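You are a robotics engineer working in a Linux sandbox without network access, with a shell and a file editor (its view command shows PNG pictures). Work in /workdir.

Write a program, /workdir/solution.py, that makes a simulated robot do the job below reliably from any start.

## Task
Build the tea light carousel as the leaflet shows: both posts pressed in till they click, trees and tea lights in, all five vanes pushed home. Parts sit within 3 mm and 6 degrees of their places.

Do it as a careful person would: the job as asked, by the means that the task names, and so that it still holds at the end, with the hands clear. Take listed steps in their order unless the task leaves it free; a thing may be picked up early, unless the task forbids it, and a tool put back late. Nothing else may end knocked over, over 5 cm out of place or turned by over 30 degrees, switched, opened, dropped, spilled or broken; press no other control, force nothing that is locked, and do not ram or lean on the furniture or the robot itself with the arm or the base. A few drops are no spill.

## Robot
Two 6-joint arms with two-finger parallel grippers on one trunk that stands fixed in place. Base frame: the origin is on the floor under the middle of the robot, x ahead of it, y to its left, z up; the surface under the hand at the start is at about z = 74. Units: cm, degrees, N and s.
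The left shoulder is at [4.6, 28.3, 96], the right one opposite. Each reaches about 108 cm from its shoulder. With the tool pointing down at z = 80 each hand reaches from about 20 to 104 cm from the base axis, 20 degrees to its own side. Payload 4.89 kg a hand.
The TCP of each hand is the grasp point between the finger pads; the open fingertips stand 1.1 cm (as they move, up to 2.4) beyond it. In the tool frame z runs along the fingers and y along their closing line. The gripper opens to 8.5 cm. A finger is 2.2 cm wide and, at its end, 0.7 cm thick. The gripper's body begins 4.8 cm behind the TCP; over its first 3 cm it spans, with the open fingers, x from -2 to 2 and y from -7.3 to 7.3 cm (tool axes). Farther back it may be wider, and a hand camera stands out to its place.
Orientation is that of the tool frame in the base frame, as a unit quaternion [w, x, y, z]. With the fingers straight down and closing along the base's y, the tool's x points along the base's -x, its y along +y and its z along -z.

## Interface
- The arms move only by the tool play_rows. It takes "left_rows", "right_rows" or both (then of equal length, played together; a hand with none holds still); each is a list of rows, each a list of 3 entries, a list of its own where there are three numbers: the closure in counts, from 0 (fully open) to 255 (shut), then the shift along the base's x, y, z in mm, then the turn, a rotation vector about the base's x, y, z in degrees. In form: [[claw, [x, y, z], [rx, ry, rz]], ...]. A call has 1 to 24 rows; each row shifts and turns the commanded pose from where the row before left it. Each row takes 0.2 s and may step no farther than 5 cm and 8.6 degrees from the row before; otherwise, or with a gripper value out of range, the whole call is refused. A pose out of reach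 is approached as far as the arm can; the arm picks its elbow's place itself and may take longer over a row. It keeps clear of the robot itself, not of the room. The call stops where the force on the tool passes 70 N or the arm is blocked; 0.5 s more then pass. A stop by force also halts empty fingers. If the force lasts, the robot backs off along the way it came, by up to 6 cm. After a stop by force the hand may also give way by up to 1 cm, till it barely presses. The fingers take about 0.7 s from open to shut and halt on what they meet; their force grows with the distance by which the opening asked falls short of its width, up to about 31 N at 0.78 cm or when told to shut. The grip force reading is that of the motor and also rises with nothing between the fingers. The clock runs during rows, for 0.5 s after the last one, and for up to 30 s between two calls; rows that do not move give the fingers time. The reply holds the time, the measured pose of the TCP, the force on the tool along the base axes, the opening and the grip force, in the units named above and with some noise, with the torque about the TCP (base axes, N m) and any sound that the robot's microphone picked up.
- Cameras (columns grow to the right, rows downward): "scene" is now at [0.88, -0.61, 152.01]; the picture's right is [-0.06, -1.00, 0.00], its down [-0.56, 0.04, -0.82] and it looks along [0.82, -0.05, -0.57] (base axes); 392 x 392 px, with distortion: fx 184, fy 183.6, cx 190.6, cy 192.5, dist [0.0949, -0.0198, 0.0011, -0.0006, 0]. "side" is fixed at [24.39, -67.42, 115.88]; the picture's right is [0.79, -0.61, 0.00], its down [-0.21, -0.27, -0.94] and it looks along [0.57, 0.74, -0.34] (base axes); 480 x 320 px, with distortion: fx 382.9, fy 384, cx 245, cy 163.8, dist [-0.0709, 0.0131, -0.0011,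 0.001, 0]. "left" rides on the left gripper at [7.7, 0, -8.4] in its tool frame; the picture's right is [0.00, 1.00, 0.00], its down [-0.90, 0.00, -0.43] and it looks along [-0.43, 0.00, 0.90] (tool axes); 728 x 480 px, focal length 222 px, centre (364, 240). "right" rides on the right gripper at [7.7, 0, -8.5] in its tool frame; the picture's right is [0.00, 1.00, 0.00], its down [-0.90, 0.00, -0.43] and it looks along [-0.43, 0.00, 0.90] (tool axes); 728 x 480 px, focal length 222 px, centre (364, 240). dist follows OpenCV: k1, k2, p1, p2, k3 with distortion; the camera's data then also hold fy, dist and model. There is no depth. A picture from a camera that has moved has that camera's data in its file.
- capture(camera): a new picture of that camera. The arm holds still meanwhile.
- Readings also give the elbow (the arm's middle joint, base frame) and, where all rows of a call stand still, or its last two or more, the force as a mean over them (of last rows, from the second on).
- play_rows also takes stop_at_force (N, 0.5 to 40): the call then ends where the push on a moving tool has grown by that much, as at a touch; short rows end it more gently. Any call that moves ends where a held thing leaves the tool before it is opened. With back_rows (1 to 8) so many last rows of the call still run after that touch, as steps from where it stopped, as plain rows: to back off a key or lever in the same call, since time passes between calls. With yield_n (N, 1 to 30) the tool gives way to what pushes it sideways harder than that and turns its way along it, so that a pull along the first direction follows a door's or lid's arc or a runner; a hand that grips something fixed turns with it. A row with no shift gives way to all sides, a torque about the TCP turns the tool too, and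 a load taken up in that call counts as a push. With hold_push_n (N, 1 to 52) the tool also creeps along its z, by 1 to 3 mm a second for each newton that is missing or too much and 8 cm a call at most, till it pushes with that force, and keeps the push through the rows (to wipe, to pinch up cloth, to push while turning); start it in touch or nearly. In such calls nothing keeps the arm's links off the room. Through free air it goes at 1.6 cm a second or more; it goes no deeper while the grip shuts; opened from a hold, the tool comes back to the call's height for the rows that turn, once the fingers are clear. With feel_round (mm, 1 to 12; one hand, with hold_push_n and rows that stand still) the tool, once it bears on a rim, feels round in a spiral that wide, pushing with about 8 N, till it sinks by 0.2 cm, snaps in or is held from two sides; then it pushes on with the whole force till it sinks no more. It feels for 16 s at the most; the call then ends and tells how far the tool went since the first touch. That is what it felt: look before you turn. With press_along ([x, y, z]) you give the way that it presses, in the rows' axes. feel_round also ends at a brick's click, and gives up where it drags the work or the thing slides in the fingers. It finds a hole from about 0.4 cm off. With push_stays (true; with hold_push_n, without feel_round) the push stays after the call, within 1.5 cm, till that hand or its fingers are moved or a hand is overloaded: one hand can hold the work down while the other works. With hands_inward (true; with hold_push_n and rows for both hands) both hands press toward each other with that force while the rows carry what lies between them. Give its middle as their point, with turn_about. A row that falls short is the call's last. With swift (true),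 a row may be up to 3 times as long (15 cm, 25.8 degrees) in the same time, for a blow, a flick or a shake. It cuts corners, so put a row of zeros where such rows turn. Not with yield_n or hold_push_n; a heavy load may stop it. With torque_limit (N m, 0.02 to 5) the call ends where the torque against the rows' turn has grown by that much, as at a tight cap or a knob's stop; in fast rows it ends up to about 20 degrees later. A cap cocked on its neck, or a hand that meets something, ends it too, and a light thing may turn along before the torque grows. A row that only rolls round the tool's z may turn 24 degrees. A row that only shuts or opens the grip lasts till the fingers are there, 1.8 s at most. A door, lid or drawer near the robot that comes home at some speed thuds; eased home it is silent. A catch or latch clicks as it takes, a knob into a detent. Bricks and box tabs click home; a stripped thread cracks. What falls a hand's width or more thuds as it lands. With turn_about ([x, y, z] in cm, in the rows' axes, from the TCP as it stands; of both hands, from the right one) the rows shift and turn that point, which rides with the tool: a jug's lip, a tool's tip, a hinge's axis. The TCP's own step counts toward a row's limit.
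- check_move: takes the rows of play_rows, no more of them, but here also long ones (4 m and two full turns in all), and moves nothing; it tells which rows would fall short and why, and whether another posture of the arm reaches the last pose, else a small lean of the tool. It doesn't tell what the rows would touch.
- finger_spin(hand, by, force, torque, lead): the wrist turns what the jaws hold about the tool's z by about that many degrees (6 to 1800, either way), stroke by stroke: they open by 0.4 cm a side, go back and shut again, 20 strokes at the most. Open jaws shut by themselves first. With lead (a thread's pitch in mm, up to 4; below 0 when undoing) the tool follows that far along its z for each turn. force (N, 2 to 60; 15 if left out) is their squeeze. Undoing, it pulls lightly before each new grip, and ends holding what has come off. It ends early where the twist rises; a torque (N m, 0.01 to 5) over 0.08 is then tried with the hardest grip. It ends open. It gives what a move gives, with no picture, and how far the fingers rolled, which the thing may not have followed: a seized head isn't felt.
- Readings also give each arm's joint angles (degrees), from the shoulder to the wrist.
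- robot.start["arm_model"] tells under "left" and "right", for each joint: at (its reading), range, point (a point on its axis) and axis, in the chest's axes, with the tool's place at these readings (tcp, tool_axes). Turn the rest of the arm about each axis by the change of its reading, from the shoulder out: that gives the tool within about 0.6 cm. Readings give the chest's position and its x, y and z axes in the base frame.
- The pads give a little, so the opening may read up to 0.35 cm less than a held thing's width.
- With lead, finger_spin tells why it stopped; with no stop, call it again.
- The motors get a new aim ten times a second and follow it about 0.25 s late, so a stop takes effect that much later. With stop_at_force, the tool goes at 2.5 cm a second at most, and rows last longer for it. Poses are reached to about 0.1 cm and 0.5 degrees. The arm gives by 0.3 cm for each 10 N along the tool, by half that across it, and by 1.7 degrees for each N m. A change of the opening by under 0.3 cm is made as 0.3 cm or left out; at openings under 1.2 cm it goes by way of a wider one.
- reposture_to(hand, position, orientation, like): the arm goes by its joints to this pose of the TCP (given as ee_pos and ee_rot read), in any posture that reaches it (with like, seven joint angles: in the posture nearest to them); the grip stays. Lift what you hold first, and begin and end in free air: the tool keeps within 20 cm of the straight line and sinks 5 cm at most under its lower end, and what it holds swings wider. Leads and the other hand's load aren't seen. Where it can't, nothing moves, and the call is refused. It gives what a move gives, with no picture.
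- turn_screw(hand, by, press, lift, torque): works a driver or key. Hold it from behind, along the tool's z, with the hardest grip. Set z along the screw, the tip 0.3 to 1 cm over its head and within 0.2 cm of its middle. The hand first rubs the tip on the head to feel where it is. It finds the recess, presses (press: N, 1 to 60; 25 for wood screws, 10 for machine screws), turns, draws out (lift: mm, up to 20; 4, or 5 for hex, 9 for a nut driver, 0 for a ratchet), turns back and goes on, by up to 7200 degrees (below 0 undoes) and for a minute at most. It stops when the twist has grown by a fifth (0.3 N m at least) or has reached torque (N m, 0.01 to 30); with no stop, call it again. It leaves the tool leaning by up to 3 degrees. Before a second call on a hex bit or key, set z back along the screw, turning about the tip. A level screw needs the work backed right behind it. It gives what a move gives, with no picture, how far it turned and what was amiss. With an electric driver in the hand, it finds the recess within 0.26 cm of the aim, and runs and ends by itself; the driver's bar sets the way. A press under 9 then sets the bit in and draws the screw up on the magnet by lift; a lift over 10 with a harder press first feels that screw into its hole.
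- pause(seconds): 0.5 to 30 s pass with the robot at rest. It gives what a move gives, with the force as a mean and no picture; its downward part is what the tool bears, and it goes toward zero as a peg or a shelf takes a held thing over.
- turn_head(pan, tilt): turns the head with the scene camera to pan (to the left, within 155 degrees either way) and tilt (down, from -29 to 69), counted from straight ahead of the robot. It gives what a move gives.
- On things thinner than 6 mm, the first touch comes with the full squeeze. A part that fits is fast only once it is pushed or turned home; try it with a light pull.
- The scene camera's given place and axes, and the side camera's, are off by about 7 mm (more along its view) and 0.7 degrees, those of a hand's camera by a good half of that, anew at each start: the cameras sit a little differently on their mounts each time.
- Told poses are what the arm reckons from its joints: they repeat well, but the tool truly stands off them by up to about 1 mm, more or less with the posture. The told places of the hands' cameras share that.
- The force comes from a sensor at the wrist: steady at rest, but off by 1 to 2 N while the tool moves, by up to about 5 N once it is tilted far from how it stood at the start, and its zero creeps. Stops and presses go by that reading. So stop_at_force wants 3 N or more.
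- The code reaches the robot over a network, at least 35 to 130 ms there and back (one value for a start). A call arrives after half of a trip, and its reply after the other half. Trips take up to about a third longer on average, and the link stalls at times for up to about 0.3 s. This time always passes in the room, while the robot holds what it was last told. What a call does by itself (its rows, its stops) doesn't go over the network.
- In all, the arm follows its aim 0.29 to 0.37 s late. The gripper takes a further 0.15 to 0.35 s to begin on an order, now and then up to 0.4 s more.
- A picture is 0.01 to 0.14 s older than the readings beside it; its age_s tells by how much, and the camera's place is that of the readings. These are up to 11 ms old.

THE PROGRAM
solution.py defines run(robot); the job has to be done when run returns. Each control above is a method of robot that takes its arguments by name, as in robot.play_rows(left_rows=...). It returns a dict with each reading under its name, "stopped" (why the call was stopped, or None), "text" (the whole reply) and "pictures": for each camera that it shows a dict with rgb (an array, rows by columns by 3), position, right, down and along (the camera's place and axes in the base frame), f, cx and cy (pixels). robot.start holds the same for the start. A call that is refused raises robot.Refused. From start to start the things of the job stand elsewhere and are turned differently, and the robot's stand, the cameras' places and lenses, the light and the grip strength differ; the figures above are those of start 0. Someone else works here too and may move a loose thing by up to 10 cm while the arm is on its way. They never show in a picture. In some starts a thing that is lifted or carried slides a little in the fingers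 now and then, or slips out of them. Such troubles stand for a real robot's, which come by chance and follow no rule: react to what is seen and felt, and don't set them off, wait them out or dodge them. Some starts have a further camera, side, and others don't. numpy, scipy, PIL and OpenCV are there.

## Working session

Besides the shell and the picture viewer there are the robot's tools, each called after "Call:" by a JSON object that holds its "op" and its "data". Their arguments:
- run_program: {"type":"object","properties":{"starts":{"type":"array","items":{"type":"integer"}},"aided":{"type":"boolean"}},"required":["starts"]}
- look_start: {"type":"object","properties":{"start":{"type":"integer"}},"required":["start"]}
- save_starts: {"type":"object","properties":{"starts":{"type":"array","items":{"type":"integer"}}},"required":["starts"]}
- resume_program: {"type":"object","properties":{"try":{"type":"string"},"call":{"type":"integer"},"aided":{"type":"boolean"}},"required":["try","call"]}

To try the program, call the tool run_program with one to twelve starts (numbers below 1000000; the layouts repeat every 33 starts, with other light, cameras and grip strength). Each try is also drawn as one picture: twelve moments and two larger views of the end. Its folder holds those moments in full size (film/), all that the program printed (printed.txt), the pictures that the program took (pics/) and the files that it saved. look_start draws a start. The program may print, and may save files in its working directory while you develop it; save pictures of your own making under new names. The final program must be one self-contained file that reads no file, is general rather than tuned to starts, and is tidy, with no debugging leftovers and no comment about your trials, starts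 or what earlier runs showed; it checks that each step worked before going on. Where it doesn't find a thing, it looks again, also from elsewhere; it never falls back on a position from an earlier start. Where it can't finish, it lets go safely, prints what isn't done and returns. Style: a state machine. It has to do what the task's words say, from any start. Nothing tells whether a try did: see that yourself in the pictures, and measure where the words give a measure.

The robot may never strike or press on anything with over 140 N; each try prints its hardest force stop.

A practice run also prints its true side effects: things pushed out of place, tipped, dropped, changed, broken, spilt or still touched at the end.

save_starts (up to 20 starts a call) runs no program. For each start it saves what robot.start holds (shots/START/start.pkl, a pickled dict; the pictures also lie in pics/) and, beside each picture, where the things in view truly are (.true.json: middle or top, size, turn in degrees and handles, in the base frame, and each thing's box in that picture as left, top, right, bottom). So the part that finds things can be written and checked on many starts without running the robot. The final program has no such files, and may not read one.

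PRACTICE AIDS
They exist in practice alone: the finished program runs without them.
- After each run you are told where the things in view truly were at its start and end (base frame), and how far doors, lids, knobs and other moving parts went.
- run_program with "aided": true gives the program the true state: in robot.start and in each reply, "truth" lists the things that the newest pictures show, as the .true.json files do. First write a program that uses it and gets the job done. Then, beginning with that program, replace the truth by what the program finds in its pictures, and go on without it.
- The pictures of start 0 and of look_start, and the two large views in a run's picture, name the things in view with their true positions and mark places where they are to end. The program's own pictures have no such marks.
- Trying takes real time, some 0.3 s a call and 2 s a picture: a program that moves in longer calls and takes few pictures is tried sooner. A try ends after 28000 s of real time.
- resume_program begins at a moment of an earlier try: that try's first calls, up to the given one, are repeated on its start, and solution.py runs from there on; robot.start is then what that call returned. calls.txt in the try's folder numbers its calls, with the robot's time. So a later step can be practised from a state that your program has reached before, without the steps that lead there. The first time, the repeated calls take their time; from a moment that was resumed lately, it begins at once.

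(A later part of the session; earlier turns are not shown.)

```bash
cd /workdir/src; cat f_arm.py; cat o_lib.py
```

```text
# --------------------------------------------------------------------------- the arm

FULL_WIDTH = 8.5
LINK_RADIUS = 5.2
ROUTE_GAP = 1.6            # wanted between the arm and anything else, away from a route's ends
ROUTE_HEIGHT = 8.0         # wanted between the TCP and the mat, away from a route's ends
LIGHT_PUSH = 1.2           # the loose base stands firm against this force at the hub
PARK = np.array([44.0, 44.0, 104.0])


class Setback(Exception):
    """A step went wrong in a way that calls for a fresh look."""


class Dropped(Setback):
    """The part has left the fingers."""


class Arm:
    """One arm: its moves, its fingers and its camera."""

    def __init__(self, robot, hand, room):
        self.robot, self.hand, self.room = robot, hand, room
        self.side = 1 if hand == "left" else -1
        self.kinematics = Kinematics(robot.start, hand)
        self.eye = Eye()
        self.reading = robot.start
        self.aim = self.pose
        self.claw = 0
        self.held = None
        self.in_hand = self.as_gripped = None
        self.clicked = self.cornered = False
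        self.bias = np.array([0.02, 0.0])    # how far beyond and beside its seat a part has to be aimed

    @property
    def pose(self):
        w, x, y, z = self.reading[self.hand + "_ee_rot"]
        return frame(Rotation.from_quat([x, y, z, w]).as_matrix(), self.reading[self.hand + "_ee_pos"])

    @property
    def width(self):
        return self.reading[self.hand + "_width"]

    @property
    def force(self):
        return np.array(self.reading.get(self.hand + "_mean force", self.reading[self.hand + "_force"]))

    def play(self, poses, still=0, touch=None):
        """Plays a row for each pose. Tells whether the tool got there without the touch that was looked out for."""
        poses = list(poses)
        poses += [poses[-1] if poses else self.aim] * still
        options = {"stop_at_force": touch} if touch else {}
        for first in range(0, len(poses), 24):
            chain = [self.aim] + poses[first:first + 24]
            rows = [[self.claw, (10 * (B[:3, 3] - A[:3, 3])).tolist(), turn_of(B[:3, :3] @ A[:3, :3].T).tolist()]
                    for A, B in zip(chain, chain[1:])]
            self.reading = self.robot.play_rows(**{self.hand + "_rows": rows}, **options)
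            self.aim = chain[-1]
            self.clicked |= any(row.startswith("heard") and ("snap" in row or "click" in row) for row in self.reading["text"].splitlines())
            stopped = self.reading["stopped"]
            if stopped or apart(self.aim, self.pose)[0] > 2.5:
                way = unit(chain[-1][:3, 3] - chain[0][:3, 3])
                self.aim = shifted(self.aim, way * (way @ (self.pose - self.aim)[:3, 3])) if touch else self.pose
            if self.held and ("left the tool" in (stopped or "") or self.width < HOLDS[self.held.kind].least):
                raise Dropped(f"the {self.held.kind} slipped out of the fingers")
            if stopped and not touch:
                raise Setback(stopped)
            if stopped:
                return False
        return True

    def arrive(self, poses, touch=None):
        """Like play, for poses that end in free air: it makes sure that the tool stands at the last one."""
        for _ in range(3):
            if not self.play(poses, still=2, touch=touch):
                return False
            distance, angle = apart(poses[-1], self.pose)
            if distance < 0.14 and angle < 0.8:
                self.aim = blend(self.aim, self.pose, 0.3)
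                break
            self.aim = self.pose
            poses = line(self.aim, poses[-1], 1.0)
        if distance > 0.5 or angle > 2.5:
            raise Setback("the arm did not get where it was sent")
        return True

    def slide(self, goal, step=1.0):
        self.arrive(line(self.aim, goal, step))

    def feel(self, goal, step, touch):
        """Moves straight toward goal; tells whether it got there without meeting anything."""
        return self.play(line(self.aim, goal, step), touch=touch)

    def probe(self, goal, step, rest, limit=LIGHT_PUSH):
        """Moves toward goal till a light resistance is met; the force is weighed against rest after each step."""
        way = unit((goal - self.aim)[:3, 3])
        for pose in line(self.aim, goal, step):
            if (rest - self.force) @ way < limit:
                self.play([pose], still=2)

    def relax(self):
        """Stops pushing on what the tool bears on."""
        self.play(line(self.aim, self.pose, 0.5))

    def set_fingers(self, width):
        self.claw = int(np.clip(round((FULL_WIDTH - width) * 30), 0, 255))

    def grip(self, width):
        self.set_fingers(width)
        self.play([], still=2)

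    def picture(self):
        return View(self.robot.capture(camera=self.hand)["pictures"][self.hand], self.eye, self.width)

    def judge(self, poses, width, skip=(), load=None):
        """For tool poses: the postures, the margin of reach, and the gap to each obstacle; load is the held part, if it counts."""
        balls = gripper_balls(width)
        balls[:, 3] += np.where(balls[:, 2] < fingertip(width) - 3.5, 0.4, 0)
        if load:
            skip = [*skip, load]
            balls = np.vstack([balls, np.column_stack([carry(self.in_hand, load.shape.balls[:, :3]), load.shape.balls[:, 3]])])
        q, reach = self.kinematics.solve(poses)
        joints = self.kinematics.place(q)[1]
        links = np.concatenate([joints, (joints[..., 1:, :] + joints[..., :-1, :]) / 2], -2)
        centres = np.concatenate([balls[:, :3] @ np.swapaxes(poses[..., :3, :3], -1, -2) + poses[..., None, :3, 3], links], -2)
        radii = np.concatenate([balls[:, 3], np.full(links.shape[-2], LINK_RADIUS)])
        other_hand = np.linalg.norm(centres[..., :2] - PARK[:2] * [1, -self.side], axis=-1) - radii - 16
        return q, np.minimum(reach, other_hand.min(-1)), self.room.gaps(centres, radii, skip)

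    def leg(self, A, B):
        """Poses from A to B with the TCP on the straight line and the wrist's joints turning evenly."""
        distance, angle = apart(A, B)
        (a, b), _ = self.kinematics.solve(np.array([A, B]))
        if angle < 20 and abs(a[5] - b[5]) < 120:
            return np.array(line(A, B, 1.0))
        shares = np.linspace(0, 1, 2 + int(max(distance, np.abs(b - a)[[0, 3, 4, 5]].sum() / 3.5)))[1:, None]
        poses = self.kinematics.place(a + shares * (b - a))[0]
        poses[:, :3, 3] = A[:3, 3] + shares * (B[:3, 3] - A[:3, 3])
        poses[-1] = B
        return poses

    def route(self, goal, width):
        """The shortest of some simple ways to goal that keeps clear of everything, as legs of poses with their reach and gaps."""
        ends = np.array([self.aim, goal])
        _, end_reach, end_gaps = self.judge(ends, width, load=self.held)
        end_gaps = np.minimum(0.7 * end_gaps, end_gaps - 0.1)
        gates = []
        for end in ends:
            home = unit((self.kinematics.shoulder - end[:3, 3]) * [1, 1, 0])
            offsets = [rise * UP + back * home for rise, back in
                       ((0, 0), (2, 0), (4, 0), (8, 0), (14, 0), (21, 0), (4, 4), (9, 7), (16, 10), (23, 12), (1, 8), (4, 16), (0, 24))]
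            gates.append([shifted(end, offset) for offset in offsets + [-6 * end[:3, 2], -12 * end[:3, 2]]])
        judged = {}

        def clear_leg(key, A, B, roomy):
            if key not in judged:
                poses = self.leg(A, B)
                judged[key] = poses, *self.judge(poses, width, load=self.held)[1:]
            poses, reach, gaps = judged[key]
            away = np.linalg.norm(poses[:, None, :3, 3] - ends[:, :3, 3], axis=2)
            wanted = np.minimum((end_gaps[:, None] + 0.2 * roomy * away).min(2), ROUTE_GAP if roomy else ROUTE_GAP / 2)
            lowest = np.minimum((ends[:, 2, 3] - 0.5 + 0.4 * away).min(1), self.room.mat + ROUTE_HEIGHT)
            return np.all(gaps >= wanted) and np.all(poses[:, 2, 3] > lowest) and reach.min() > min(0.1, end_reach.min() - 0.1)

        def length(pair):
            stops = np.array([ends[0], gates[0][pair[0]], gates[1][pair[1]], ends[1]])[:, :3, 3]
            return np.linalg.norm(np.diff(stops, axis=0), axis=1).sum()

        for roomy in (True, False):    # if need be, the first and last legs may pass closer to things
            for i, j in sorted(np.ndindex(len(gates[0]), len(gates[1])), key=length):
                legs = [((i, None), ends[0], gates[0][i], roomy)] * (i > 0) + [((None, j), gates[1][j], ends[1], roomy)] * (j > 0)
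                if all(clear_leg(*leg) for leg in legs + [((i, j), gates[0][i], gates[1][j], True)]):
                    return [judged[key] for key in ((i, None), (i, j), (None, j)) if key in judged]
        return None

    def travel(self, goal):
        """Goes to goal by a clear route, slowly where it is close to something. Tells whether there is a route."""
        legs = self.route(goal, self.width if self.held else max(self.width, FULL_WIDTH - self.claw / 30))
        self.cornered = not legs
        if not legs:
            return False
        rows, last = [], self.aim
        for poses, _, gaps in legs:
            steps = np.clip(1.3 * gaps.min(0), 1.0, 3.2 if self.held else 4.6)
            for pose, following, step in zip(poses, poses[1:], steps):
                distance, angle = apart(last, following)
                if distance > step or angle > 8.4:
                    rows += line(last, pose, 4.9, 8.5)
                    last = pose
            rows += line(last, poses[-1], 4.9, 8.5) + [poses[-1]]
            last = poses[-1]
        self.arrive(rows[:-1])
        return True

    def edge_out(self):
        """Works the hand out of a tight spot, step by step toward more room, reach and height; tells whether it moved."""
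        poses, steps = [self.aim], lattice(*[(0.0, -1.0, 1.0)] * 3)
        for _ in range(20):
            tries = np.array([shifted(poses[-1], step) for step in steps])
            _, reach, gaps = self.judge(tries, self.width, load=self.held)
            ease = np.minimum(gaps.min(0), 2.5) + 0.4 * np.minimum(reach, 5.0) + 0.15 * np.minimum(tries[:, 2, 3] - self.room.mat, 22.0)
            if not ease.argmax():
                break
            poses.append(tries[ease.argmax()])
        self.arrive(poses)
        self.cornered = False
        return len(poses) > 1

    def park(self):
        goal = frame(tool_turn(0, 10), PARK * [1, self.side, 1])
        self.set_fingers(FULL_WIDTH)
        if apart(self.aim, goal)[0] > 1.0 and not self.travel(goal):
            raise Setback(f"the {self.hand} arm has no clear way back")

    def picture_from(self, poses):
        """A list with a picture from the first of these tool poses that can be reached, or an empty one."""
        _, reach, gaps = self.judge(np.array(poses), FULL_WIDTH)
        for pose in np.array(poses)[(reach > 0.5) & (gaps.min(0) > 2.2)]:
            if self.travel(pose):
                return [self.picture()]
        return []

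    def look(self, spots, distance, count=2, skip=(), slant=38.0, rolling=False):
        """Pictures of some spots from about that distance and slant, each from another side."""
        middle = spots.mean(0)
        ahead = heading(middle - self.kinematics.shoulder)
        turns = np.array([tool_turn(ahead + yaw, pitch, roll) for yaw in range(-75, 76, 25)
                          for pitch in range(0, 61, 15) for roll in (0, -75, 75, -150, 150)])
        ranges = np.repeat(distance * np.array([1.0, 1.25, 1.6]), len(turns))
        turns = np.tile(turns, (3, 1, 1))
        sights = turns @ turn([0, 6 if self.held else -11, 0])[:, 2]    # past the fingers, or past what they hold
        eyes = middle - ranges[:, None] * sights
        poses = np.array([frame(R, eye - R @ MOUNT[:3, 3]) for R, eye in zip(turns, eyes)])
        width = self.width if self.held else FULL_WIDTH
        q, reach, gaps = self.judge(poses, width, load=self.held)
        lines = spots[:, None, None] + np.arange(1.0, 12.0, 0.8)[:, None] * unit(eyes - spots[:, None])[:, :, None]
        hidden = np.mean(self.room.gaps(lines, 0.0, [*skip, self.held]).min(0) < 0.25, 0)
        cost = 3 * (ranges / distance - 1) + 5 * hidden + np.abs(np.degrees(np.arccos(-sights[:, 2])) - slant) / 30
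        cost[(reach < 0.8) | (gaps.min(0) < 2.2)] = np.inf
        if not self.held:
            self.set_fingers(width)
        views = []
        for _ in range(count + 6):
            best = np.argmin(cost + np.abs(q - self.kinematics.solve(self.aim)[0]).sum(1) / 300)
            if len(views) == count or np.isinf(cost[best]):
                break
            if self.travel(poses[best]):
                if not self.held and self.width < width - 0.3:
                    self.grip(width)
                views.append(self.picture())
                cost += 3 * np.exp(-np.degrees(np.arccos(np.clip(sights @ sights[best], -1, 1))) / 30)
                cost += 4 * rolling * np.exp(-np.abs(q[:, 5] - q[best, 5]) / 50)
            cost[best] = np.inf
        return views
import sys,pickle,json,glob,numpy as np
exec(open('/workdir/solution.py').read().split('# ---- development wrapper')[0])
np.set_printoptions(suppress=True,precision=2,linewidth=200)
def load(run,n,eye,width=8.5):
    f=glob.glob('/workdir/runs/%s/pics/%03d_*t.png'%(run,n))[0]; d=json.load(open(f[:-4]+'.json')); d['rgb']=cv2.imread(f)[:,:,::-1]; v=View(d,eye,width); v.n=n; return v
def calib(run,ns,survey,xy):
    eye=Eye(); eye.balance([load(run,n,eye) for n in survey]); base=Thing('base',frame(None,(*xy,77.0)))
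    base.pose[2,3]+=76.3-base.middle[2]; s=fit_mount(eye,[base],[load(run,n,eye) for n in ns]); print('mount',(inverse(MOUNT)@eye.mount)[:3,3],turn_of((inverse(MOUNT)@eye.mount)[:3,:3]),'s%.2f'%s,base.middle,'y%.2f'%heading(base.pose[:3,0])); return eye,base
def show(tag,T,s,mid=None): print(tag,'s%.2f'%s,T[:3,3] if mid is None else carry(T,mid),'rot',turn_of(T[:3,:3]@turn([0,0,-90*round(heading(T[:3,0])/90)])))
def draw(v,things):
    im=v.rgb[:,:,::-1].astype(np.uint8).copy(); im=cv2.resize(im,None,fx=2,fy=2,interpolation=cv2.INTER_CUBIC)
    for t in things:
        m=Match(t.shape,t.pose,v,3.0)
        for p in v.pixels(carry(t.pose,m.points))[0] if hasattr(m,'points') else []: cv2.circle(im,(int(2*p[0]+1),int(2*p[1]+1)),1,(255,0,255),-1)
    return im
```

```bash
cd /workdir/src; cat g_plan.py
```

```text
# --------------------------------------------------------------------------- grasps and seats

SLACK = 1.1                # how much wider than the part the fingers open
APPROACH = 4.0             # the last stretch to a part, along the fingers
HOVER = 1.0                # how far before its seat a part is lined up
CUP_SQUEEZE = 0.38         # a tea light's thin cup gets only this much, for about 8 N
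VANE_GRIP = 5.9            # from the end of the tab
SIDE_PLAY = {"light": 0.2, "hub": 0.4, "vane": 0.3}


def from_above(pitch, low):
    """A grip on an upright part with the pads' lowest corner at height low, just before the axis."""
    before = np.interp(pitch, [0, 20, 45], [PAD_HALF, 0.4, 0.3])
    return from_aside(pitch, low, 2 * PAD_HALF * np.cos(np.radians(pitch)) - before, abs(pitch - 25) / 40)


def from_aside(pitch, low, beyond, cost):
    """A grip with the pads' lowest corner at height low and their other corner that far beyond the axis."""
    c, s = np.cos(np.radians(pitch)), np.sin(np.radians(pitch))
    return pitch, (beyond - PAD_HALF * c, 0, low + PAD_HALF * s), cost


def by_edges(pitch, depth, cost):
    """A grip on a vane's straight edges with the pads' lowest corner that far below its middle plane."""
    return pitch, (VANE_GRIP, 0, PAD_HALF * abs(np.sin(np.radians(pitch))) - depth), cost


class Hold:
    """The grips that suit a kind of part, as tool poses (grip, side, 4, 4) in its frame.

    A grip is given as the tool's pitch, the place of the fingertips and a cost.
    """

    def __init__(self, kind, width, sides, grips):
        self.width, self.spins = width, np.array([yawed(360 / sides * side) for side in range(sides)])
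        self.closed = width - CUP_SQUEEZE if kind == "light" else 0.0
        self.least = max(width - 0.55, self.closed + 0.1)
        balls = gripper_balls(width + SLACK)
        poses, costs = [], []
        for pitch, tip, cost in grips:
            for roll in (0, 180):
                R = tool_turn(0, pitch, roll)
                pose = frame(R, np.array(tip) - fingertip(width) * R[:, 2])
                if np.min(SHAPES[kind].distance(carry(pose, balls[:, :3])) - balls[:, 3]) > 0.2:
                    poses.append(pose)
                    costs.append(cost + roll / 180 * (5.0 if kind == "vane" else 0.7))
        self.poses, self.costs = self.spins @ np.array(poses)[:, None], np.array(costs)[:, None]


HOLDS = {kind: Hold(kind, *rest) for kind, *rest in [
    ("turntable", 2.15, 30, [from_above(pitch, DISC + 0.25) for pitch in (0, 15, 30, 45)]),
    ("tree", 2.2, 30, [from_above(pitch, TREE_PEG + 0.18) for pitch in (0, 15, 30, 45)]
     + [from_aside(pitch, low, beyond, 1.5 + 6 * (0.95 - beyond))
        for pitch, low in ((54, 0.42), (60, 0.46), (66, 0.5)) for beyond in (0.71, 0.79, 0.87, 0.95)]
     + [from_aside(pitch, 0.1, beyond, 3 * (0.75 - beyond)) for pitch in (75, 87, 99, 111) for beyond in (0.45, 0.75)]),
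    ("light", 3.8, 30, [from_above(pitch, 0.7) for pitch in (0, 15, 30, 45)]),
    ("post", 1.4, 30, [from_aside(pitch, low, beyond, abs(pitch - 45) / 30 + 1.5 * (1.5 - beyond))
                       for pitch in (30, 45, 60, 75, 90) for low in (6.5, 9.0) for beyond in (1.5, 0.65)]),
    ("bridge", 2.6, 2, [from_above(pitch, 0.15) for pitch in (0, 10, 20, 30, 40)]),
    ("spindle", 1.0, 30, [from_aside(pitch, 11.2, beyond, abs(pitch - 55) / 30 + 1.5 * (1.4 - beyond))
                          for pitch in (30, 42, 55, 68, 85) for beyond in (1.4, 0.44)]),
    ("hub", 5.2, 30, [from_above(pitch, 0.3) for pitch in (0, 15, 30, 45)]),
    ("vane", 3.6, 1, [by_edges(pitch, 0.55 + abs(pitch) / 150, abs(pitch - 6) / 12) for pitch in (-12, 0, 6, 12, 18, 24)]
     + [by_edges(0, 0.3, 2.0), by_edges(0, 0.12, 4.0)])]}


def kept_off(kind, grasps):
    """By how much the fingertips, landing on the turntable, keep a tree from going all the way in."""
    tips = grasps[..., 2, 3] + fingertip(HOLDS[kind].width) * grasps[..., 2, 2] - PAD_HALF * np.abs(grasps[..., 2, 0])
    return np.maximum(TREE_PEG - tips, 0) * (kind == "tree")


def backed(tool, by):
    """Tool poses drawn back along the fingers."""
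    return tool @ frame(None, (0, 0, -by))


def approach(tools):
    """The series of poses on the last stretch to some tool poses."""
    return np.array([backed(tools, by) for by in (0, APPROACH / 2, APPROACH)])


def strain(arm, tools, width, skip, give=0.0):
    """How tight the worst of a series (step, ..., 4, 4) of tool poses is in reach and room; infinite where it fails."""
    cost = np.full(tools.shape[1:-2], np.inf)
    within = arm.kinematics.solve(tools)[1].min(0) > 0.3 - give
    if within.any():
        _, reach, gaps = arm.judge(tools[:, within], width, skip)
        tight = 3 * np.exp(-reach / 2) + np.exp(-gaps / 0.4).sum(0)
        cost[within] = np.where(gaps.min(0) > -0.05 - give, tight, np.inf).max(0)
    return cost


def delivery_strain(arm, part, grasps, seat, give=0.0):
    """The strain of taking a part to its seat with these grasps, letting go and drawing back."""
    width, short = HOLDS[part.kind].width, kept_off(part.kind, grasps) * (seat.depth > 0)
    grasps = shifted(grasps, (short + 0.1 * (short > 0))[..., None] * UP)
    tools = np.array([stop @ grasps for stop in seat.stops()])
    cost = np.maximum(strain(arm, tools, width, [part], give), strain(arm, approach(tools[-1]), width + SLACK, [part], give))
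    return np.where(short < 0.4 + give / 2, cost, np.inf)


class Plan:
    """The best grasp by which an arm can take a part to a seat or, without one, just hold it."""

    def __init__(self, arm, part, seat=None):
        self.arm, self.part, self.seat, self.cost = arm, part, seat, np.inf
        hold = HOLDS[part.kind]
        ends = [part.pose] + [part.pose @ END_FOR_END] * (part.kind == "spindle" and part.tilt > 45)
        takings = [hold.costs + arm.room.bump_cost(tools) + strain(arm, approach(tools), hold.width + SLACK, [part])
                   for tools in (pose @ hold.poses for pose in ends)]
        if np.isinf(takings).all():
            return
        delivery = delivery_strain(arm, part, hold.poses, seat) if seat else np.zeros(hold.poses.shape[:2])
        last_roll = arm.kinematics.solve((seat.goal if seat else part.pose) @ hold.poses)[0][..., 5]
        for pose, taking in zip(ends, takings):
            first_roll = arm.kinematics.solve(pose @ hold.poses)[0][..., 5]
            for spin in range(0, len(hold.spins), len(hold.spins) // seat.symmetry) if seat else [0]:
                costs = taking + np.roll(delivery, -spin, 1) + np.abs(first_roll - np.roll(last_roll, -spin, 1)) / 200
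                if costs.min() < self.cost:
                    self.cost, self.pose = costs.min(), pose
                    self.grasp = hold.poses[np.unravel_index(costs.argmin(), costs.shape)]


def cheapest(plans):
    """The best of some plans, or None if none of them works."""
    best = min(plans, key=lambda plan: plan.cost, default=None)
    return best if best and np.isfinite(best.cost) else None


class Push:
    """The best pose from which an arm's shut fingertips, starting at a spot, can push a part the given way.

    A vane jams in its slot unless it is pushed along its middle, so it is met with one edge of the fingers.
    A part that slides along the ground is met with their lowest corners.
    """

    TURNS = np.array([tool_turn(yaw, pitch, roll) for pitch in (0, 10, 20, 30, 45, 60)
                      for yaw in range(-90, 91, 30) for roll in range(-80, 100, 20)])
    CORNERS = gripper_balls(0)[:8, :3][np.abs(gripper_balls(0)[:8, 1]) > 0]

    def __init__(self, arm, part, spot, way, by_edge=False):
        self.arm, self.part, self.way = arm, part, way
        ways = unit(way) @ self.TURNS
        costs = 6 * np.abs(np.arccos(ways[:, 2]) - np.arccos(-UP @ unit(way)))
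        costs += np.interp(self.TURNS[:, 2, 2], [-1, -0.86, -0.5], [0, 0.14, 3])
        contacts = np.tile(fingertip(0) * UP, (len(ways), 1))
        if by_edge:
            contacts = self.CORNERS[np.argmax(ways @ self.CORNERS.T, 1)] - 1.1 * UP
            costs += np.abs(np.degrees(np.arctan2(np.abs(ways[:, 1]), np.abs(ways[:, 0]))) - 35) ** 2 / 150
        elif not way[2]:
            heights = self.TURNS[:, 2] @ self.CORNERS.T
            lowest = heights < heights.min(1, keepdims=True) + 0.05
            contacts = lowest @ self.CORNERS / lowest.sum(1, keepdims=True)
            costs += 8 * np.abs(ways[:, 0] * ways[:, 1])
        tools = np.array([frame(R, spot - R @ contact) for R, contact in zip(self.TURNS, contacts)])
        costs += np.maximum(strain(arm, np.array([tools, shifted(tools, APPROACH * UP)]), 0.0, []),
                            strain(arm, shifted(tools, way)[None], 0.0, [part]))
        costs += np.abs(arm.kinematics.solve(tools)[0][:, 5] - arm.kinematics.solve(arm.aim)[0][5]) / 200
        self.cost, self.tool = costs.min(), tools[costs.argmin()]


def shoves(room, part):
    """Where the shut fingertips can start, and their way from there, to slide a part to more room; the best first."""
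    centres, radii = carry(part.pose, part.shape.balls[:, :3]), part.shape.balls[:, 3]
    ways = np.array(circle(3.0, 0, 12) + circle(6.0, 0, 12))
    askew = np.abs(ways[:, 0] * ways[:, 1]) / np.sum(ways ** 2, 1)
    ways = carry(yawed(heading(part.pose[:3, part.half.argmax()])), ways)
    gaps = room.gaps(centres + np.linspace(0, 1, 9)[:, None, None, None] * ways[:, None], radii, [part])
    before, after = (np.abs(carry(inverse(room.board.pose), part.middle + by)[..., :2]) for by in (0, ways))
    free = np.all(gaps > np.minimum(gaps[:, :1], 0) - 0.15, (0, 1)) & np.all(after <= np.maximum(before, MAT_HALF - 2), 1)
    gains = np.minimum((room.elbow_room(centres + ways[:, None], part) - radii).min(1), FAR) - 4 * askew
    height = np.min(centres[:, 2] - radii) + min(0.4, 0.7 * part.half.min())
    for way in ways[free][np.argsort(-gains[free])]:
        along, across = np.array([unit(way), np.cross(UP, unit(way))]) @ (centres - part.middle).T
        spot = part.middle + (np.min((along - radii)[np.abs(across) < radii + PAD_HALF]) - 1.6) * unit(way)
        yield np.array([*spot[:2], height]), way + 0.7 * unit(way)


class Seat:
    """The place of one part in the frame of the part that bears it, and how deep it goes in there.

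    A part in a tight seat is fitted to the pictures as one with its bearer.
    """

    def __init__(self, kind, bearer, place, depth, symmetry=30, tight=False):
        self.kind, self.bearer, self.place, self.depth = kind, bearer, place, depth
        self.symmetry, self.tight = symmetry, tight
        self.part, self.home, self.pushes = None, False, 0
        self.borne = []
        if bearer:
            bearer.borne.append(self)

    @property
    def goal(self):
        return self.bearer.part.pose @ self.place

    @property
    def rest(self):
        """The pose of the part once it is let go."""
        return self.goal @ VANE_SAG if self.kind == "vane" else self.goal

    @property
    def way_out(self):
        return self.goal[:3, 0 if self.kind == "vane" else 2]

    @property
    def bearing(self):
        """The heading at which the seat lies from its bearer's axis."""
        return heading((self.goal - self.bearer.part.pose)[:3, 3])

    @property
    def standout(self):
        """How far the part stands out of the seat."""
        return self.way_out @ (self.part.pose - self.goal)[:3, 3]

    def drawn(self, by):
        return shifted(self.goal, by * self.way_out)

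    def stops(self):
        return [self.drawn(by) for by in (self.depth + HOVER + 1.5, self.depth, 0)]

    def load(self):
        """The part in this seat with all that it bears."""
        return [self.part] + [part for seat in self.borne if seat.part for part in seat.load()]

    def body(self):
        return [self.part] + [seat.part for seat in self.borne if seat.part and seat.tight]

    def vacate(self):
        self.part, self.home, self.pushes = None, False, 0
        for seat in self.borne:
            seat.vacate()

    def move(self, pose):
        change = pose @ inverse(self.part.pose)
        for part in self.load():
            part.pose = change @ part.pose

    def misfit(self, pose):
        """By how many cm and degrees a part at this pose is off the seat."""
        middle = Thing(self.kind, pose).centre
        off = carry(pose, middle) - carry(self.rest, middle)
        along = off @ self.way_out
        across = np.linalg.norm(off - along * self.way_out) - SIDE_PLAY.get(self.kind, 0.1)
        return max(abs(along), across), angle_between(pose[:3, 2], self.rest[:3, 2])

    def holds(self, pose):
        distance, angle = self.misfit(pose)
        return distance < 0.28 and angle < 7.0


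class RestingPlace:
    """A free spot on the mat where a part can be put down, to be taken up again in a better way."""

    depth, way_out, bearer, part = 0.0, UP, None, None

    def __init__(self, part, spot, yaw):
        lying = part.kind in ("post", "spindle") or (part.kind == "tree" and part.tilt > 45)
        R = turn([0, 0, yaw]) @ turn([0, LYING_TILT[part.kind] if lying else 0, 0])
        balls = part.shape.balls
        height = {"vane": 0.75, "post": 1.5, "spindle": 1.5}.get(part.kind, -np.min(balls[:, :3] @ R[2] - balls[:, 3]))
        self.goal = frame(R, spot - R @ part.centre * [1, 1, 0] + height * UP)
        self.kind, self.symmetry = part.kind, len(HOLDS[part.kind].spins)

    def drawn(self, by):
        return shifted(self.goal, by * UP)

    def stops(self):
        return [self.drawn(by) for by in (HOVER + 1.5, 0.1)]


def roomy_spots(room, part):
    """A few spots on the mat that have room for a part, nearest the robot's middle first."""
    grid = lattice(*(np.arange(3 - half, half - 2.9, 2.0) for half in MAT_HALF), [0.0])
    spots = carry(room.board.pose, grid)
    spare = room.elbow_room(spots + 0.5 * UP, part) - np.linalg.norm(part.half)
    score = np.where(spare > 0.8, np.minimum(spare, 5.0) - np.linalg.norm(spots[:, :2], axis=1) / 10, -np.inf)
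    for _ in range(5):
        if np.isfinite(score.max()):
            spot = spots[score.argmax()]
            score[np.linalg.norm(spots - spot, axis=1) < 7] = -np.inf
            yield spot


def resting_places(room, part):
    yaws = (180, 150, 210, 120, 240) if part.kind in LYING_TILT else (0,) if part.kind == "vane" else (90,)
    return (RestingPlace(part, spot, yaw) for spot in roomy_spots(room, part) for yaw in yaws)


def leaflet():
    """The seats in the leaflet's order, from the base up."""
    base = Seat("base", None, None, 0)
    turntable = Seat("turntable", base, yawed(90, BEARING_TOP * UP), PIN, symmetry=2)
    trees = [Seat("tree", turntable, frame(None, (x, 0, DISC - TREE_PEG)), TREE_PEG, tight=True) for x in (-TREE_SPAN, TREE_SPAN)]
    lights = [Seat("light", base, frame(None, (x, 0, CUP_FLOOR)), CUP_RIM) for x in (-CUP_SPAN, CUP_SPAN)]
    posts = [Seat("post", base, frame(None, (0, y, -POST_PEG)), POST_PEG, tight=True) for y in (-POST_SPAN, POST_SPAN)]
    bridge_height = POST_SHOULDER - POST_PEG
    bridge = Seat("bridge", base, yawed(90, bridge_height * UP), POST_PEG, symmetry=2, tight=True)
    spindle = Seat("spindle", base, frame(None, SPINDLE_FOOT * UP), bridge_height + BRIDGE_THICKNESS - SPINDLE_FOOT)
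    hub = Seat("hub", spindle, frame(None, (SPINDLE_LENGTH - HUB_BORE) * UP), HUB_BORE)
    vanes = [Seat("vane", hub, slot_frame(i) @ frame(None, (-SLOT_DEPTH, 0, 0)), SLOT_DEPTH, symmetry=1, tight=True) for i in range(5)]
    return [base, turntable, *trees, *lights, *posts, bridge, spindle, hub, *vanes]
```

```bash
cd /workdir/runs; ls | tail -12; for d in 064*; do echo $d; cat $d/printed.txt; done; grep -n "" 064*3016*/calls.txt | sed -n '600,800p' | cut -c1-110 | head -220
```

```text
063_start1003
063_start1005
063_start1018
063_start1090
063_start1112
063_start1127
064_start3001
064_start3004
064_start3009
064_start3013
064_start3016
064_start3019
064_start3001
TRANSPORT: there is no clear way for the tree
WITHDRAW: the vane does not go in
the carousel is built
064_start3004
the carousel is built
064_start3009
the carousel is built
064_start3013
TRANSPORT: the spindle slipped out of the fingers
IDENTIFY: not found: spindle
FIND: the spindle is not where it was
CHOOSE: no spindle was found
CHOOSE: no spindle was found
CHOOSE: no spindle was found
CHOOSE: no spindle was found
CHOOSE: no spindle was found
FIND: the spindle is not where it was
CHOOSE: no spindle was found
not fitted: spindle, hub, vane, vane, vane, vane, vane
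064_start3016
WITHDRAW: the vane does not go in
GAUGE: a fitted part has come off
GAUGE: a fitted part has come off
GAUGE: a fitted part has come off
SHOVE: the vane cannot be gripped where it lies
not fitted: vane, vane
064_start3019
INSERT: the bridge does not go in
not fitted: bridge, spindle, hub, vane, vane, vane, vane, vane
600:600 1179.4 s play_rows
601:601 1181.3 s play_rows
602:602 1182.7 s play_rows
603:603 1184.1 s play_rows
604:604 1185.5 s play_rows
605:605 1186.8 s play_rows
606:606 1188.2 s play_rows
607:607 1189.2 s play_rows
608:608 1190.8 s play_rows
609:609 1192.7 s play_rows
610:610 1194.3 s play_rows
611:611 1194.4 s capture
612:612 1197.8 s play_rows
613:613 1198.0 s capture
614:614 1206.0 s play_rows
615:615 1206.1 s capture
616:616 1210.8 s play_rows
617:617 1210.9 s capture
618:618 1219.0 s play_rows
619:619 1219.1 s capture
620:620 1224.6 s play_rows
621:621 1225.9 s play_rows
622:622 1226.0 s capture
623:623 1230.2 s play_rows
624:624 1230.4 s capture
625:625 1233.3 s play_rows
626:626 1236.0 s play_rows
627:627 1238.1 s play_rows
628:628 1239.5 s play_rows
629:629 1239.6 s capture
630:630 1243.8 s play_rows
631:631 1245.8 s play_rows
632:632 1245.9 s capture
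633:633 1247.8 s play_rows
634:634 1250.1 s play_rows
635:635 1251.9 s play_rows
636:636 1253.9 s play_rows
637:637 1256.9 s play_rows
638:638 1257.0 s capture
639:639 1260.2 s play_rows
640:640 1260.3 s capture
641:641 1266.9 s play_rows
642:642 1268.7 s play_rows
643:643 1268.8 s capture
644:644 1270.8 s play_rows
645:645 1273.2 s play_rows
646:646 1275.2 s play_rows
647:647 1277.2 s play_rows
648:648 1280.2 s play_rows
649:649 1280.3 s capture
650:650 1283.6 s play_rows
651:651 1283.7 s capture
652:652 1289.3 s play_rows
653:653 1291.1 s play_rows
654:654 1291.2 s capture
655:655 1293.2 s play_rows
656:656 1295.6 s play_rows
657:657 1297.3 s play_rows
658:658 1299.3 s play_rows
659:659 1301.7 s play_rows
660:660 1301.8 s capture
661:661 1304.8 s play_rows
662:662 1305.2 s capture
663:663 1311.0 s play_rows
664:664 1312.8 s play_rows
665:665 1312.9 s capture
666:666 1314.9 s play_rows
667:667 1317.3 s play_rows
668:668 1319.1 s play_rows
669:669 1321.3 s play_rows
670:670 1325.2 s play_rows
671:671 1325.3 s capture
672:672 1328.5 s play_rows
673:673 1328.6 s capture
674:674 1346.4 s play_rows
675:675 1348.4 s play_rows
676:676 1348.5 s capture
677:677 1350.7 s play_rows
678:678 1353.0 s play_rows
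679:679 1354.8 s play_rows
680:680 1356.8 s play_rows
681:681 1363.0 s play_rows
682:682 1364.8 s play_rows
683:683 1364.9 s capture
684:684 1366.7 s play_rows
685:685 1368.1 s play_rows
686:686 1369.5 s play_rows
687:687 1370.9 s play_rows
688:688 1371.9 s play_rows
689:689 1373.2 s play_rows
690:690 1375.2 s play_rows
691:691 1379.0 s play_rows
692:692 1379.1 s capture
693:693 1382.5 s play_rows
694:694 1382.6 s capture
695:695 1402.8 s play_rows
696:696 1402.9 s capture
697:697 1405.9 s play_rows
698:698 1406.0 s capture
699:699 1427.3 s play_rows
700:700 1427.4 s capture
701:701 1430.8 s play_rows
702:702 1430.9 s capture
703:703 1437.3 s play_rows
704:704 1437.4 s capture
705:705 1441.4 s play_rows
706:706 1441.5 s capture
707:707 1451.8 s play_rows
708:708 1453.1 s play_rows
709:709 1453.2 s capture
710:710 1455.4 s play_rows
711:711 1455.5 s capture
712:712 1457.6 s play_rows
713:713 1457.7 s capture
714:714 1459.9 s play_rows
715:715 1460.0 s capture
716:716 1462.8 s play_rows
717:717 1463.0 s capture
718:718 1465.8 s play_rows
719:719 1465.9 s capture
720:720 1470.6 s play_rows
721:721 1473.6 s play_rows
722:722 1473.7 s capture
723:723 1475.9 s play_rows
724:724 1476.0 s capture
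725:725 1478.0 s play_rows
726:726 1478.2 s capture
727:727 1480.4 s play_rows
728:728 1480.5 s capture
729:729 1482.7 s play_rows
730:730 1482.8 s capture
731:731 1485.2 s play_rows
732:732 1485.3 s capture
733:733 1491.9 s play_rows
734:734 1494.5 s play_rows
735:735 1497.1 s play_rows
736:736 1498.5 s play_rows
737:737 1499.9 s play_rows
738:738 1501.3 s play_rows
739:739 1502.6 s play_rows
740:740 1504.0 s play_rows
741:741 1505.4 s play_rows
742:742 1506.8 s play_rows
743:743 1508.1 s play_rows
744:744 1509.5 s play_rows
745:745 1510.9 s play_rows
746:746 1512.3 s play_rows
747:747 1513.6 s play_rows
748:748 1516.2 s play_rows
749:749 1518.8 s play_rows
750:750 1522.0 s play_rows
751:751 1524.6 s play_rows
752:752 1524.8 s capture
753:753 1528.8 s play_rows
754:754 1528.9 s capture
755:755 1549.0 s play_rows
756:756 1549.2 s capture
757:757 1554.6 s play_rows
758:758 1556.0 s play_rows
759:759 1556.1 s capture
760:760 1572.0 s play_rows
761:761 1572.2 s capture
762:762 1577.2 s play_rows
763:763 1577.3 s capture
764:764 1585.8 s play_rows
765:765 1585.9 s capture
766:766 1588.1 s play_rows
767:767 1588.2 s capture
768:768 1590.4 s play_rows
769:769 1590.5 s capture
770:770 1592.7 s play_rows
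771:771 1592.8 s capture
772:772 1595.0 s play_rows
773:773 1595.2 s capture
774:774 1597.4 s play_rows
775:775 1597.5 s capture
776:776 1601.9 s play_rows
777:777 1604.5 s play_rows
778:778 1604.6 s capture
779:779 1606.9 s play_rows
780:780 1607.0 s capture
781:781 1609.2 s play_rows
782:782 1609.3 s capture
783:783 1611.5 s play_rows
784:784 1611.6 s capture
785:785 1613.9 s play_rows
786:786 1614.0 s capture
787:787 1616.2 s play_rows
788:788 1616.3 s capture
789:789 1635.8 s play_rows
790:790 1639.2 s play_rows
791:791 1641.8 s play_rows
792:792 1643.2 s play_rows
793:793 1644.6 s play_rows
794:794 1646.0 s play_rows
795:795 1647.4 s play_rows
796:796 1648.7 s play_rows
797:797 1650.1 s play_rows
798:798 1651.5 s play_rows
799:799 1654.1 s play_rows
800:800 1656.7 s play_rows
```

```bash
cd /workdir/src; cat c_view.py; cat mont.py
```

```text
# --------------------------------------------------------------------------- pictures and fitting

MOUNT = frame(turn([0, -25.5, 0]) @ turn([0, 0, 90]), (7.68, -0.01, -8.39))
MAT_COLOUR = np.log([90.0, 120.0, 165.0])


def log_colours(rgb):
    return np.log(cv2.GaussianBlur(rgb.astype(np.float32), (0, 0), 0.7) + 6)


def bluish(logs):
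    return (logs[..., 2] - logs[..., 0] > 0.3) & (logs[..., 2] - logs[..., 1] > 0.08)


class Eye:
    """What is known about one hand's camera: its pose in the tool frame and its colour cast."""

    def __init__(self):
        self.mount = MOUNT.copy()
        self.cast = np.zeros(3)

    def balance(self, views):
        """Takes the colour cast from the blue mat."""
        logs = np.array([log_colours(view.rgb)[::3, ::3] for view in views]).reshape(-1, 3)
        mat = logs[bluish(logs) & (logs[:, 2] > 4.3)]
        if len(mat) > 500:
            self.cast = np.median(mat, 0) - MAT_COLOUR


class View:
    """One picture of a hand camera."""

    def __init__(self, picture, eye, width):
        axes = np.column_stack([picture[axis] for axis in ("right", "down", "along")])
        camera = frame(Rotation.from_matrix(axes).as_matrix(), picture["position"])
        self.eye, self.tool, self.width = eye, camera @ inverse(MOUNT), width
        self.f, self.centre = picture["f"], np.array([picture["cx"], picture["cy"]]) - 0.5
        self.rgb = picture["rgb"].astype(np.float32)

    @cached_property
    def paints(self):
        """Each pixel's colour class."""
        red, green, blue = np.moveaxis(log_colours(self.rgb) - self.eye.cast, -1, 0)
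        a, b = red - green, blue - green
        rules = {BLUE: (b - a > 0.36) & (b > 0.14),
                 GREEN: (a < -0.17) & (b < -0.04),
                 RED: (a > 0.22) & (b > -0.35 * a),
                 YELLOW: (b < -0.3) & (b < -0.12 - 2.3 * a),
                 BROWN: (a > 0.11 - 0.5 * b) & (a > 0.13),
                 WOOD: (b - a < -0.055) & (green > 4.1),
                 WHITE: green > 4.9}
        paints = np.select(list(rules.values()), list(rules), DULL).astype(np.uint8)
        rows, columns = np.mgrid[0:paints.shape[0]:4, 0:paints.shape[1]:4] + 1.5
        far = self.pose[:3, 3] + 30 * self.rays(np.column_stack([columns.ravel(), rows.ravel()]))
        hidden = ~self.shows(far).reshape(rows.shape)
        paints[np.kron(hidden, np.ones((4, 4), bool))[:paints.shape[0], :paints.shape[1]]] = UNSEEN
        return paints

    def overlook(self, board, things):
        """Blanks out the board's wooden rim and some known things, so that they don't pass for the spindle."""
        rows, columns = np.nonzero(self.paints == WOOD)
        spots = self.at_height(np.column_stack([columns, rows]), board.pose[2, 3])
        known = np.abs(np.max(np.abs(carry(inverse(board.pose), spots)[:, :2]) - MAT_HALF, 1) - 0.75) < 1.3
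        for thing in things:
            known |= thing.clearance(self.at_height(np.column_stack([columns, rows]), thing.middle[2])) < 1.0
        self.paints[rows[known], columns[known]] = UNSEEN

    @property
    def pose(self):
        return self.tool @ self.eye.mount

    def project(self, points):
        local = carry(inverse(self.pose), points)
        return self.centre + self.f * local[..., :2] / np.maximum(local[..., 2:], 1e-3)

    def rays(self, pixels):
        flat = (np.asarray(pixels, float) - self.centre) / self.f
        return unit(np.concatenate([flat, np.ones_like(flat[..., :1])], -1) @ self.pose[:3, :3].T)

    def at_height(self, pixels, z):
        rays, origin = self.rays(pixels), self.pose[:3, 3]
        return origin + rays * ((z - origin[2]) / np.minimum(rays[..., 2:], -1e-3))

    def frames(self, pixels, border=3):
        size = np.array(self.rgb.shape[1::-1])
        return np.all((pixels >= border) & (pixels < size - border), -1)

    def shows(self, points):
        """Which points lie in the picture and are not behind the fingers."""
        hidden = behind_gripper(self.eye.mount[:3, 3], carry(inverse(self.tool), points), self.width)
        return self.frames(self.project(points)) & ~hidden

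    def colours(self, pixels):
        pixels = pixels.astype(np.float32)
        return cv2.remap(self.rgb, pixels[..., 0], pixels[..., 1], cv2.INTER_CUBIC, borderMode=cv2.BORDER_REPLICATE)


class Match:
    """The picture's edges that lie across the edges of a posed shape."""

    def __init__(self, shape, pose, view, span, others=()):
        self.view = view
        points, tangents, outward, kinds = shape.seen_from(carry(inverse(pose), view.pose[:3, 3]))
        world = carry(pose, points)
        pixels = view.project(world)
        along = view.project(carry(pose, points + 0.01 * tangents)) - pixels
        keep = view.shows(world) & (np.linalg.norm(along, axis=1) > 0.02)
        for other in others:
            keep[keep] = ~other.hides(view.pose[:3, 3], world[keep])
        self.points, self.kinds, pixels, along = points[keep], kinds[keep], pixels[keep], unit(along[keep])
        self.count = len(pixels)
        if not self.count:
            return
        across = along[:, ::-1] * [1, -1]
        out = view.project(carry(pose, self.points + 0.01 * outward[keep])) - pixels
        self.across = across * np.where(np.sum(across * out, 1) < 0, -1, 1)[:, None]
        self.pixels = pixels
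        offsets = np.arange(-round(2 * span) - 5, round(2 * span) + 6) * 0.5
        line = pixels[:, None] + offsets[None, :, None] * self.across[:, None]
        profile = np.maximum(sum(view.colours(line + s * along[:, None]) for s in (-0.8, 0.0, 0.8)) / 3, 0)
        slope = np.linalg.norm(ndimage.gaussian_filter1d(profile, 1.0, axis=1, order=1), axis=2)
        before, here, after = slope[:, 4:-6], slope[:, 5:-5], slope[:, 6:-4]
        peak = (here > before) & (here >= after)
        self.offsets = offsets[5:-5] + 0.25 * (before - after) / np.minimum(before - 2 * here + after, -1e-6) * peak
        inner, outer = (profile[:, :-10] + profile[:, 2:-8]) / 2, (profile[:, 8:-2] + profile[:, 10:]) / 2
        light_in, light_out = inner.sum(2) + 40, outer.sum(2) + 40
        tint = np.linalg.norm((inner + 13) / light_in[..., None] - (outer + 13) / light_out[..., None], axis=2)
        step = np.log(light_out / light_in)
        kind = self.kinds[:, None]
        strength = np.where(kind == HOLE, 1.6 * np.maximum(-step, 0) + 2 * tint * (step < 0),
                            6 * tint + np.where(kind == CREASE, 1.2, 0.5) * np.abs(step))
        sharp = np.clip(here / (0.1 * np.linalg.norm(outer - inner, axis=2) + 1), 0, 1) ** 2
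        self.strength = peak * sharp * np.tanh(strength) ** 2 * view.frames(line[:, 5:-5], 1)

    def residuals(self, pose, sigma):
        """For each sample: how far its likeliest edge lies, the weight of that, and the sample in camera axes."""
        world = carry(pose, self.points)
        gaps = self.offsets - np.sum((self.view.project(world) - self.pixels) * self.across, 1)[:, None]
        likely = self.strength * np.exp(-0.5 * (gaps / sigma) ** 2)
        best = likely.argmax(1)[:, None]
        weight = np.take_along_axis(likely, best, 1)[:, 0]
        local = carry(inverse(self.view.pose), world)
        slope = np.column_stack([self.across, -np.sum(self.across * local[:, :2], 1) / local[:, 2]])
        return np.take_along_axis(gaps, best, 1)[:, 0], weight / (weight + 0.08), local, slope * self.view.f / local[:, 2:]


class Thing:
    """A shape at a pose."""

    def __init__(self, kind, pose):
        self.kind, self.pose, self.shape = kind, pose, SHAPES[kind]
        low = (self.shape.blocks[:, :3] - self.shape.blocks[:, 3:6] - self.shape.blocks[:, 6:] * [1, 1, 0]).min(0)
        high = (self.shape.blocks[:, :3] + self.shape.blocks[:, 3:6] + self.shape.blocks[:, 6:] * [1, 1, 0]).max(0)
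        self.centre, self.half = (low + high) / 2, (high - low) / 2

    @property
    def middle(self):
        return carry(self.pose, self.centre)

    @property
    def tilt(self):
        return angle_between(self.pose[:3, 2], UP)

    def clearance(self, points, radii=0.0, cap=4.0):
        """Distance of balls from this thing, up to cap."""
        local = carry(inverse(self.pose), points)
        radii = np.broadcast_to(radii, local.shape[:-1])
        near = (np.abs(local - self.centre) - self.half).max(-1) < cap + radii
        gaps = np.full(near.shape, cap)
        gaps[near] = np.minimum(self.shape.distance(local[near]) - radii[near], cap)
        return gaps

    def hides(self, eye, points):
        """Which points this thing hides from eye."""
        sight = unit(eye - points)
        radius = np.linalg.norm(self.half)
        depth = np.sum((self.middle - points) * sight, 1)
        hidden = (np.linalg.norm(self.middle - points - depth[:, None] * sight, axis=1) < radius) & (depth > -radius)
        steps = np.maximum(depth[hidden, None] + np.arange(-radius, radius, 0.2), 0.15)
        rays = points[hidden, None] + steps[..., None] * sight[hidden, None]
        hidden[hidden] = (self.clearance(rays, cap=0.2) < 0.02).any(1)
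        return hidden


class Group:
    """Things that are fitted as one shape; their poses are given in the group's frame."""

    is_round = False

    def __init__(self, members):
        self.members = members

    def seen_from(self, eye):
        found = []
        for thing in self.members:
            points, tangents, outward, kinds = thing.shape.seen_from(carry(inverse(thing.pose), eye))
            points, R = carry(thing.pose, points), thing.pose[:3, :3]
            keep = np.ones(len(points), bool)
            for other in self.members:
                if other is not thing:
                    keep[keep] = ~other.hides(eye, points[keep])
            found.append((points[keep], tangents[keep] @ R.T, outward[keep] @ R.T, kinds[keep]))
        return [np.concatenate(column) for column in zip(*found)]


FINE = (2.0, 1.3, 0.9, 0.7)
WIDE = (6.0, 4.0, 3.0) + FINE
PIXEL_NOISE = 1.5


def nudged(pose, step):
    """The pose shifted by step[:3] and turned about its origin by step[3:]."""
    return frame(turn(step[3:6]) @ pose[:3, :3], pose[:3, 3] + step[:3])


def leeway(shift, tilt, spin=None, axes=None):
    """How far a pose may be off, in cm and degrees along the given axes, as an information matrix."""
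    sigmas = np.concatenate([np.broadcast_to(shift, 3), np.broadcast_to(tilt, 2), [np.max(tilt) if spin is None else spin]])
    both = np.kron(np.eye(2), np.eye(3) if axes is None else axes[:3, :3])
    return both @ np.diag(sigmas ** -2.0) @ both.T


def equations(match, pose, sigma):
    """Weighted pixel gaps, and their slopes by the pose and by the camera's mount."""
    gaps, weights, local, slope = match.residuals(pose, sigma)
    root = np.sqrt(weights) / max(PIXEL_NOISE, sigma)
    world = slope @ match.view.pose[:3, :3].T
    by_pose = np.hstack([world, np.radians(np.cross(match.points @ pose[:3, :3].T, world))])
    by_mount = -np.hstack([slope, np.radians(np.cross(local, slope))])
    return gaps * root, by_pose * root[:, None], by_mount * root[:, None]


def fit(shape, guess, views, prior, sigmas=FINE, others=(), start=None):
    """The pose near guess at which the shape's edges best meet those in the views, and the share that does."""
    pose = guess if start is None else start
    if shape.is_round:    # its turn about its own axis cannot be seen
        prior = prior + leeway(np.inf, np.inf, 0.1, guess)
    for sigma in sigmas:
        matches = [m for m in (Match(shape, pose, view, 2.5 * sigma + 1, others) for view in views) if m.count]
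        if not matches:
            return pose, 0.0
        for _ in range(3):
            off = np.concatenate([guess[:3, 3] - pose[:3, 3], turn_of(guess[:3, :3] @ pose[:3, :3].T)])
            normal, pull = prior.copy(), prior @ off
            for match in matches:
                gaps, slopes, _ = equations(match, pose, sigma)
                normal += slopes.T @ slopes
                pull += slopes.T @ gaps
            pose = nudged(pose, np.linalg.solve(normal, pull))
    weights = np.concatenate([match.residuals(pose, 0.7)[1] for match in matches])
    return pose, float(weights.sum() / max(len(weights), 25))


def fit_mount(eye, things, views):
    """Finds the camera's mount, together with the poses of level things, from views with different turns."""
    first, guesses = eye.mount.copy(), [thing.pose for thing in things]
    size = 6 * (len(things) + 1)
    for sigma in (7.0, 5.0, 4.0, 3.0, 2.0, 1.5, 1.0, 0.8):
        matches = [(i, Match(thing.shape, thing.pose, view, 2.5 * sigma + 1)) for i, thing in enumerate(things) for view in views]
        for _ in range(3):
            normal, pull = np.zeros((size, size)), np.zeros(size)
            back = inverse(eye.mount) @ first
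            offs = [np.concatenate([back[:3, 3], turn_of(back[:3, :3])])]
            offs += [np.concatenate([g[:3, 3] - t.pose[:3, 3], turn_of(g[:3, :3] @ t.pose[:3, :3].T)]) for g, t in zip(guesses, things)]
            for k, off in enumerate(offs):
                prior = leeway(1.0, 0.03, 3.0) if k else leeway(0.6, 0.6)
                normal[6 * k:6 * k + 6, 6 * k:6 * k + 6] = prior
                pull[6 * k:6 * k + 6] = prior @ off
            for i, match in matches:
                if match.count:
                    gaps, by_pose, by_mount = equations(match, things[i].pose, sigma)
                    slopes = np.zeros((len(gaps), size))
                    slopes[:, :6], slopes[:, 6 * i + 6:6 * i + 12] = by_mount, by_pose
                    normal += slopes.T @ slopes
                    pull += slopes.T @ gaps
            step = np.linalg.solve(normal, pull).reshape(-1, 6)
            eye.mount = eye.mount @ frame(turn(step[0, 3:]), step[0, :3])
            for thing, change in zip(things, step[1:]):
                thing.pose = nudged(thing.pose, change)
    return min(np.mean(match.residuals(things[0].pose, 0.7)[1]) if match.count else 0.0 for i, match in matches if i == 0)

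import sys,pickle,cv2,numpy as np
def mont(ims,cols,out):
    h=max(i.shape[0] for i in ims);w=max(i.shape[1] for i in ims)
    rows=(len(ims)+cols-1)//cols
    M=np.zeros((rows*h,cols*w,3),np.uint8)
    for k,i in enumerate(ims): M[k//cols*h:k//cols*h+i.shape[0],k%cols*w:k%cols*w+i.shape[1]]=i
    cv2.imwrite(out,M)
def crop(e,box=None,s=1,flip=False):
    im=e['pic']['rgb'][:,:,::-1]
    if box: im=im[box[1]:box[3],box[0]:box[2]]
    if flip: im=im[::-1,::-1]
    im=cv2.resize(np.ascontiguousarray(im),None,fx=s,fy=s,interpolation=cv2.INTER_CUBIC if s>=1 else cv2.INTER_AREA)
    cv2.putText(im,e['name'],(3,14),0,0.5,(0,255,255),1)
    return im
def L(run): 
    import glob
    return pickle.load(open(glob.glob('/workdir/runs/%03d_*/log.pkl'%run)[0],'rb'))
def LS(run,start): return pickle.load(open('/workdir/runs/%03d_start%d/log.pkl'%(run,start),'rb'))
```

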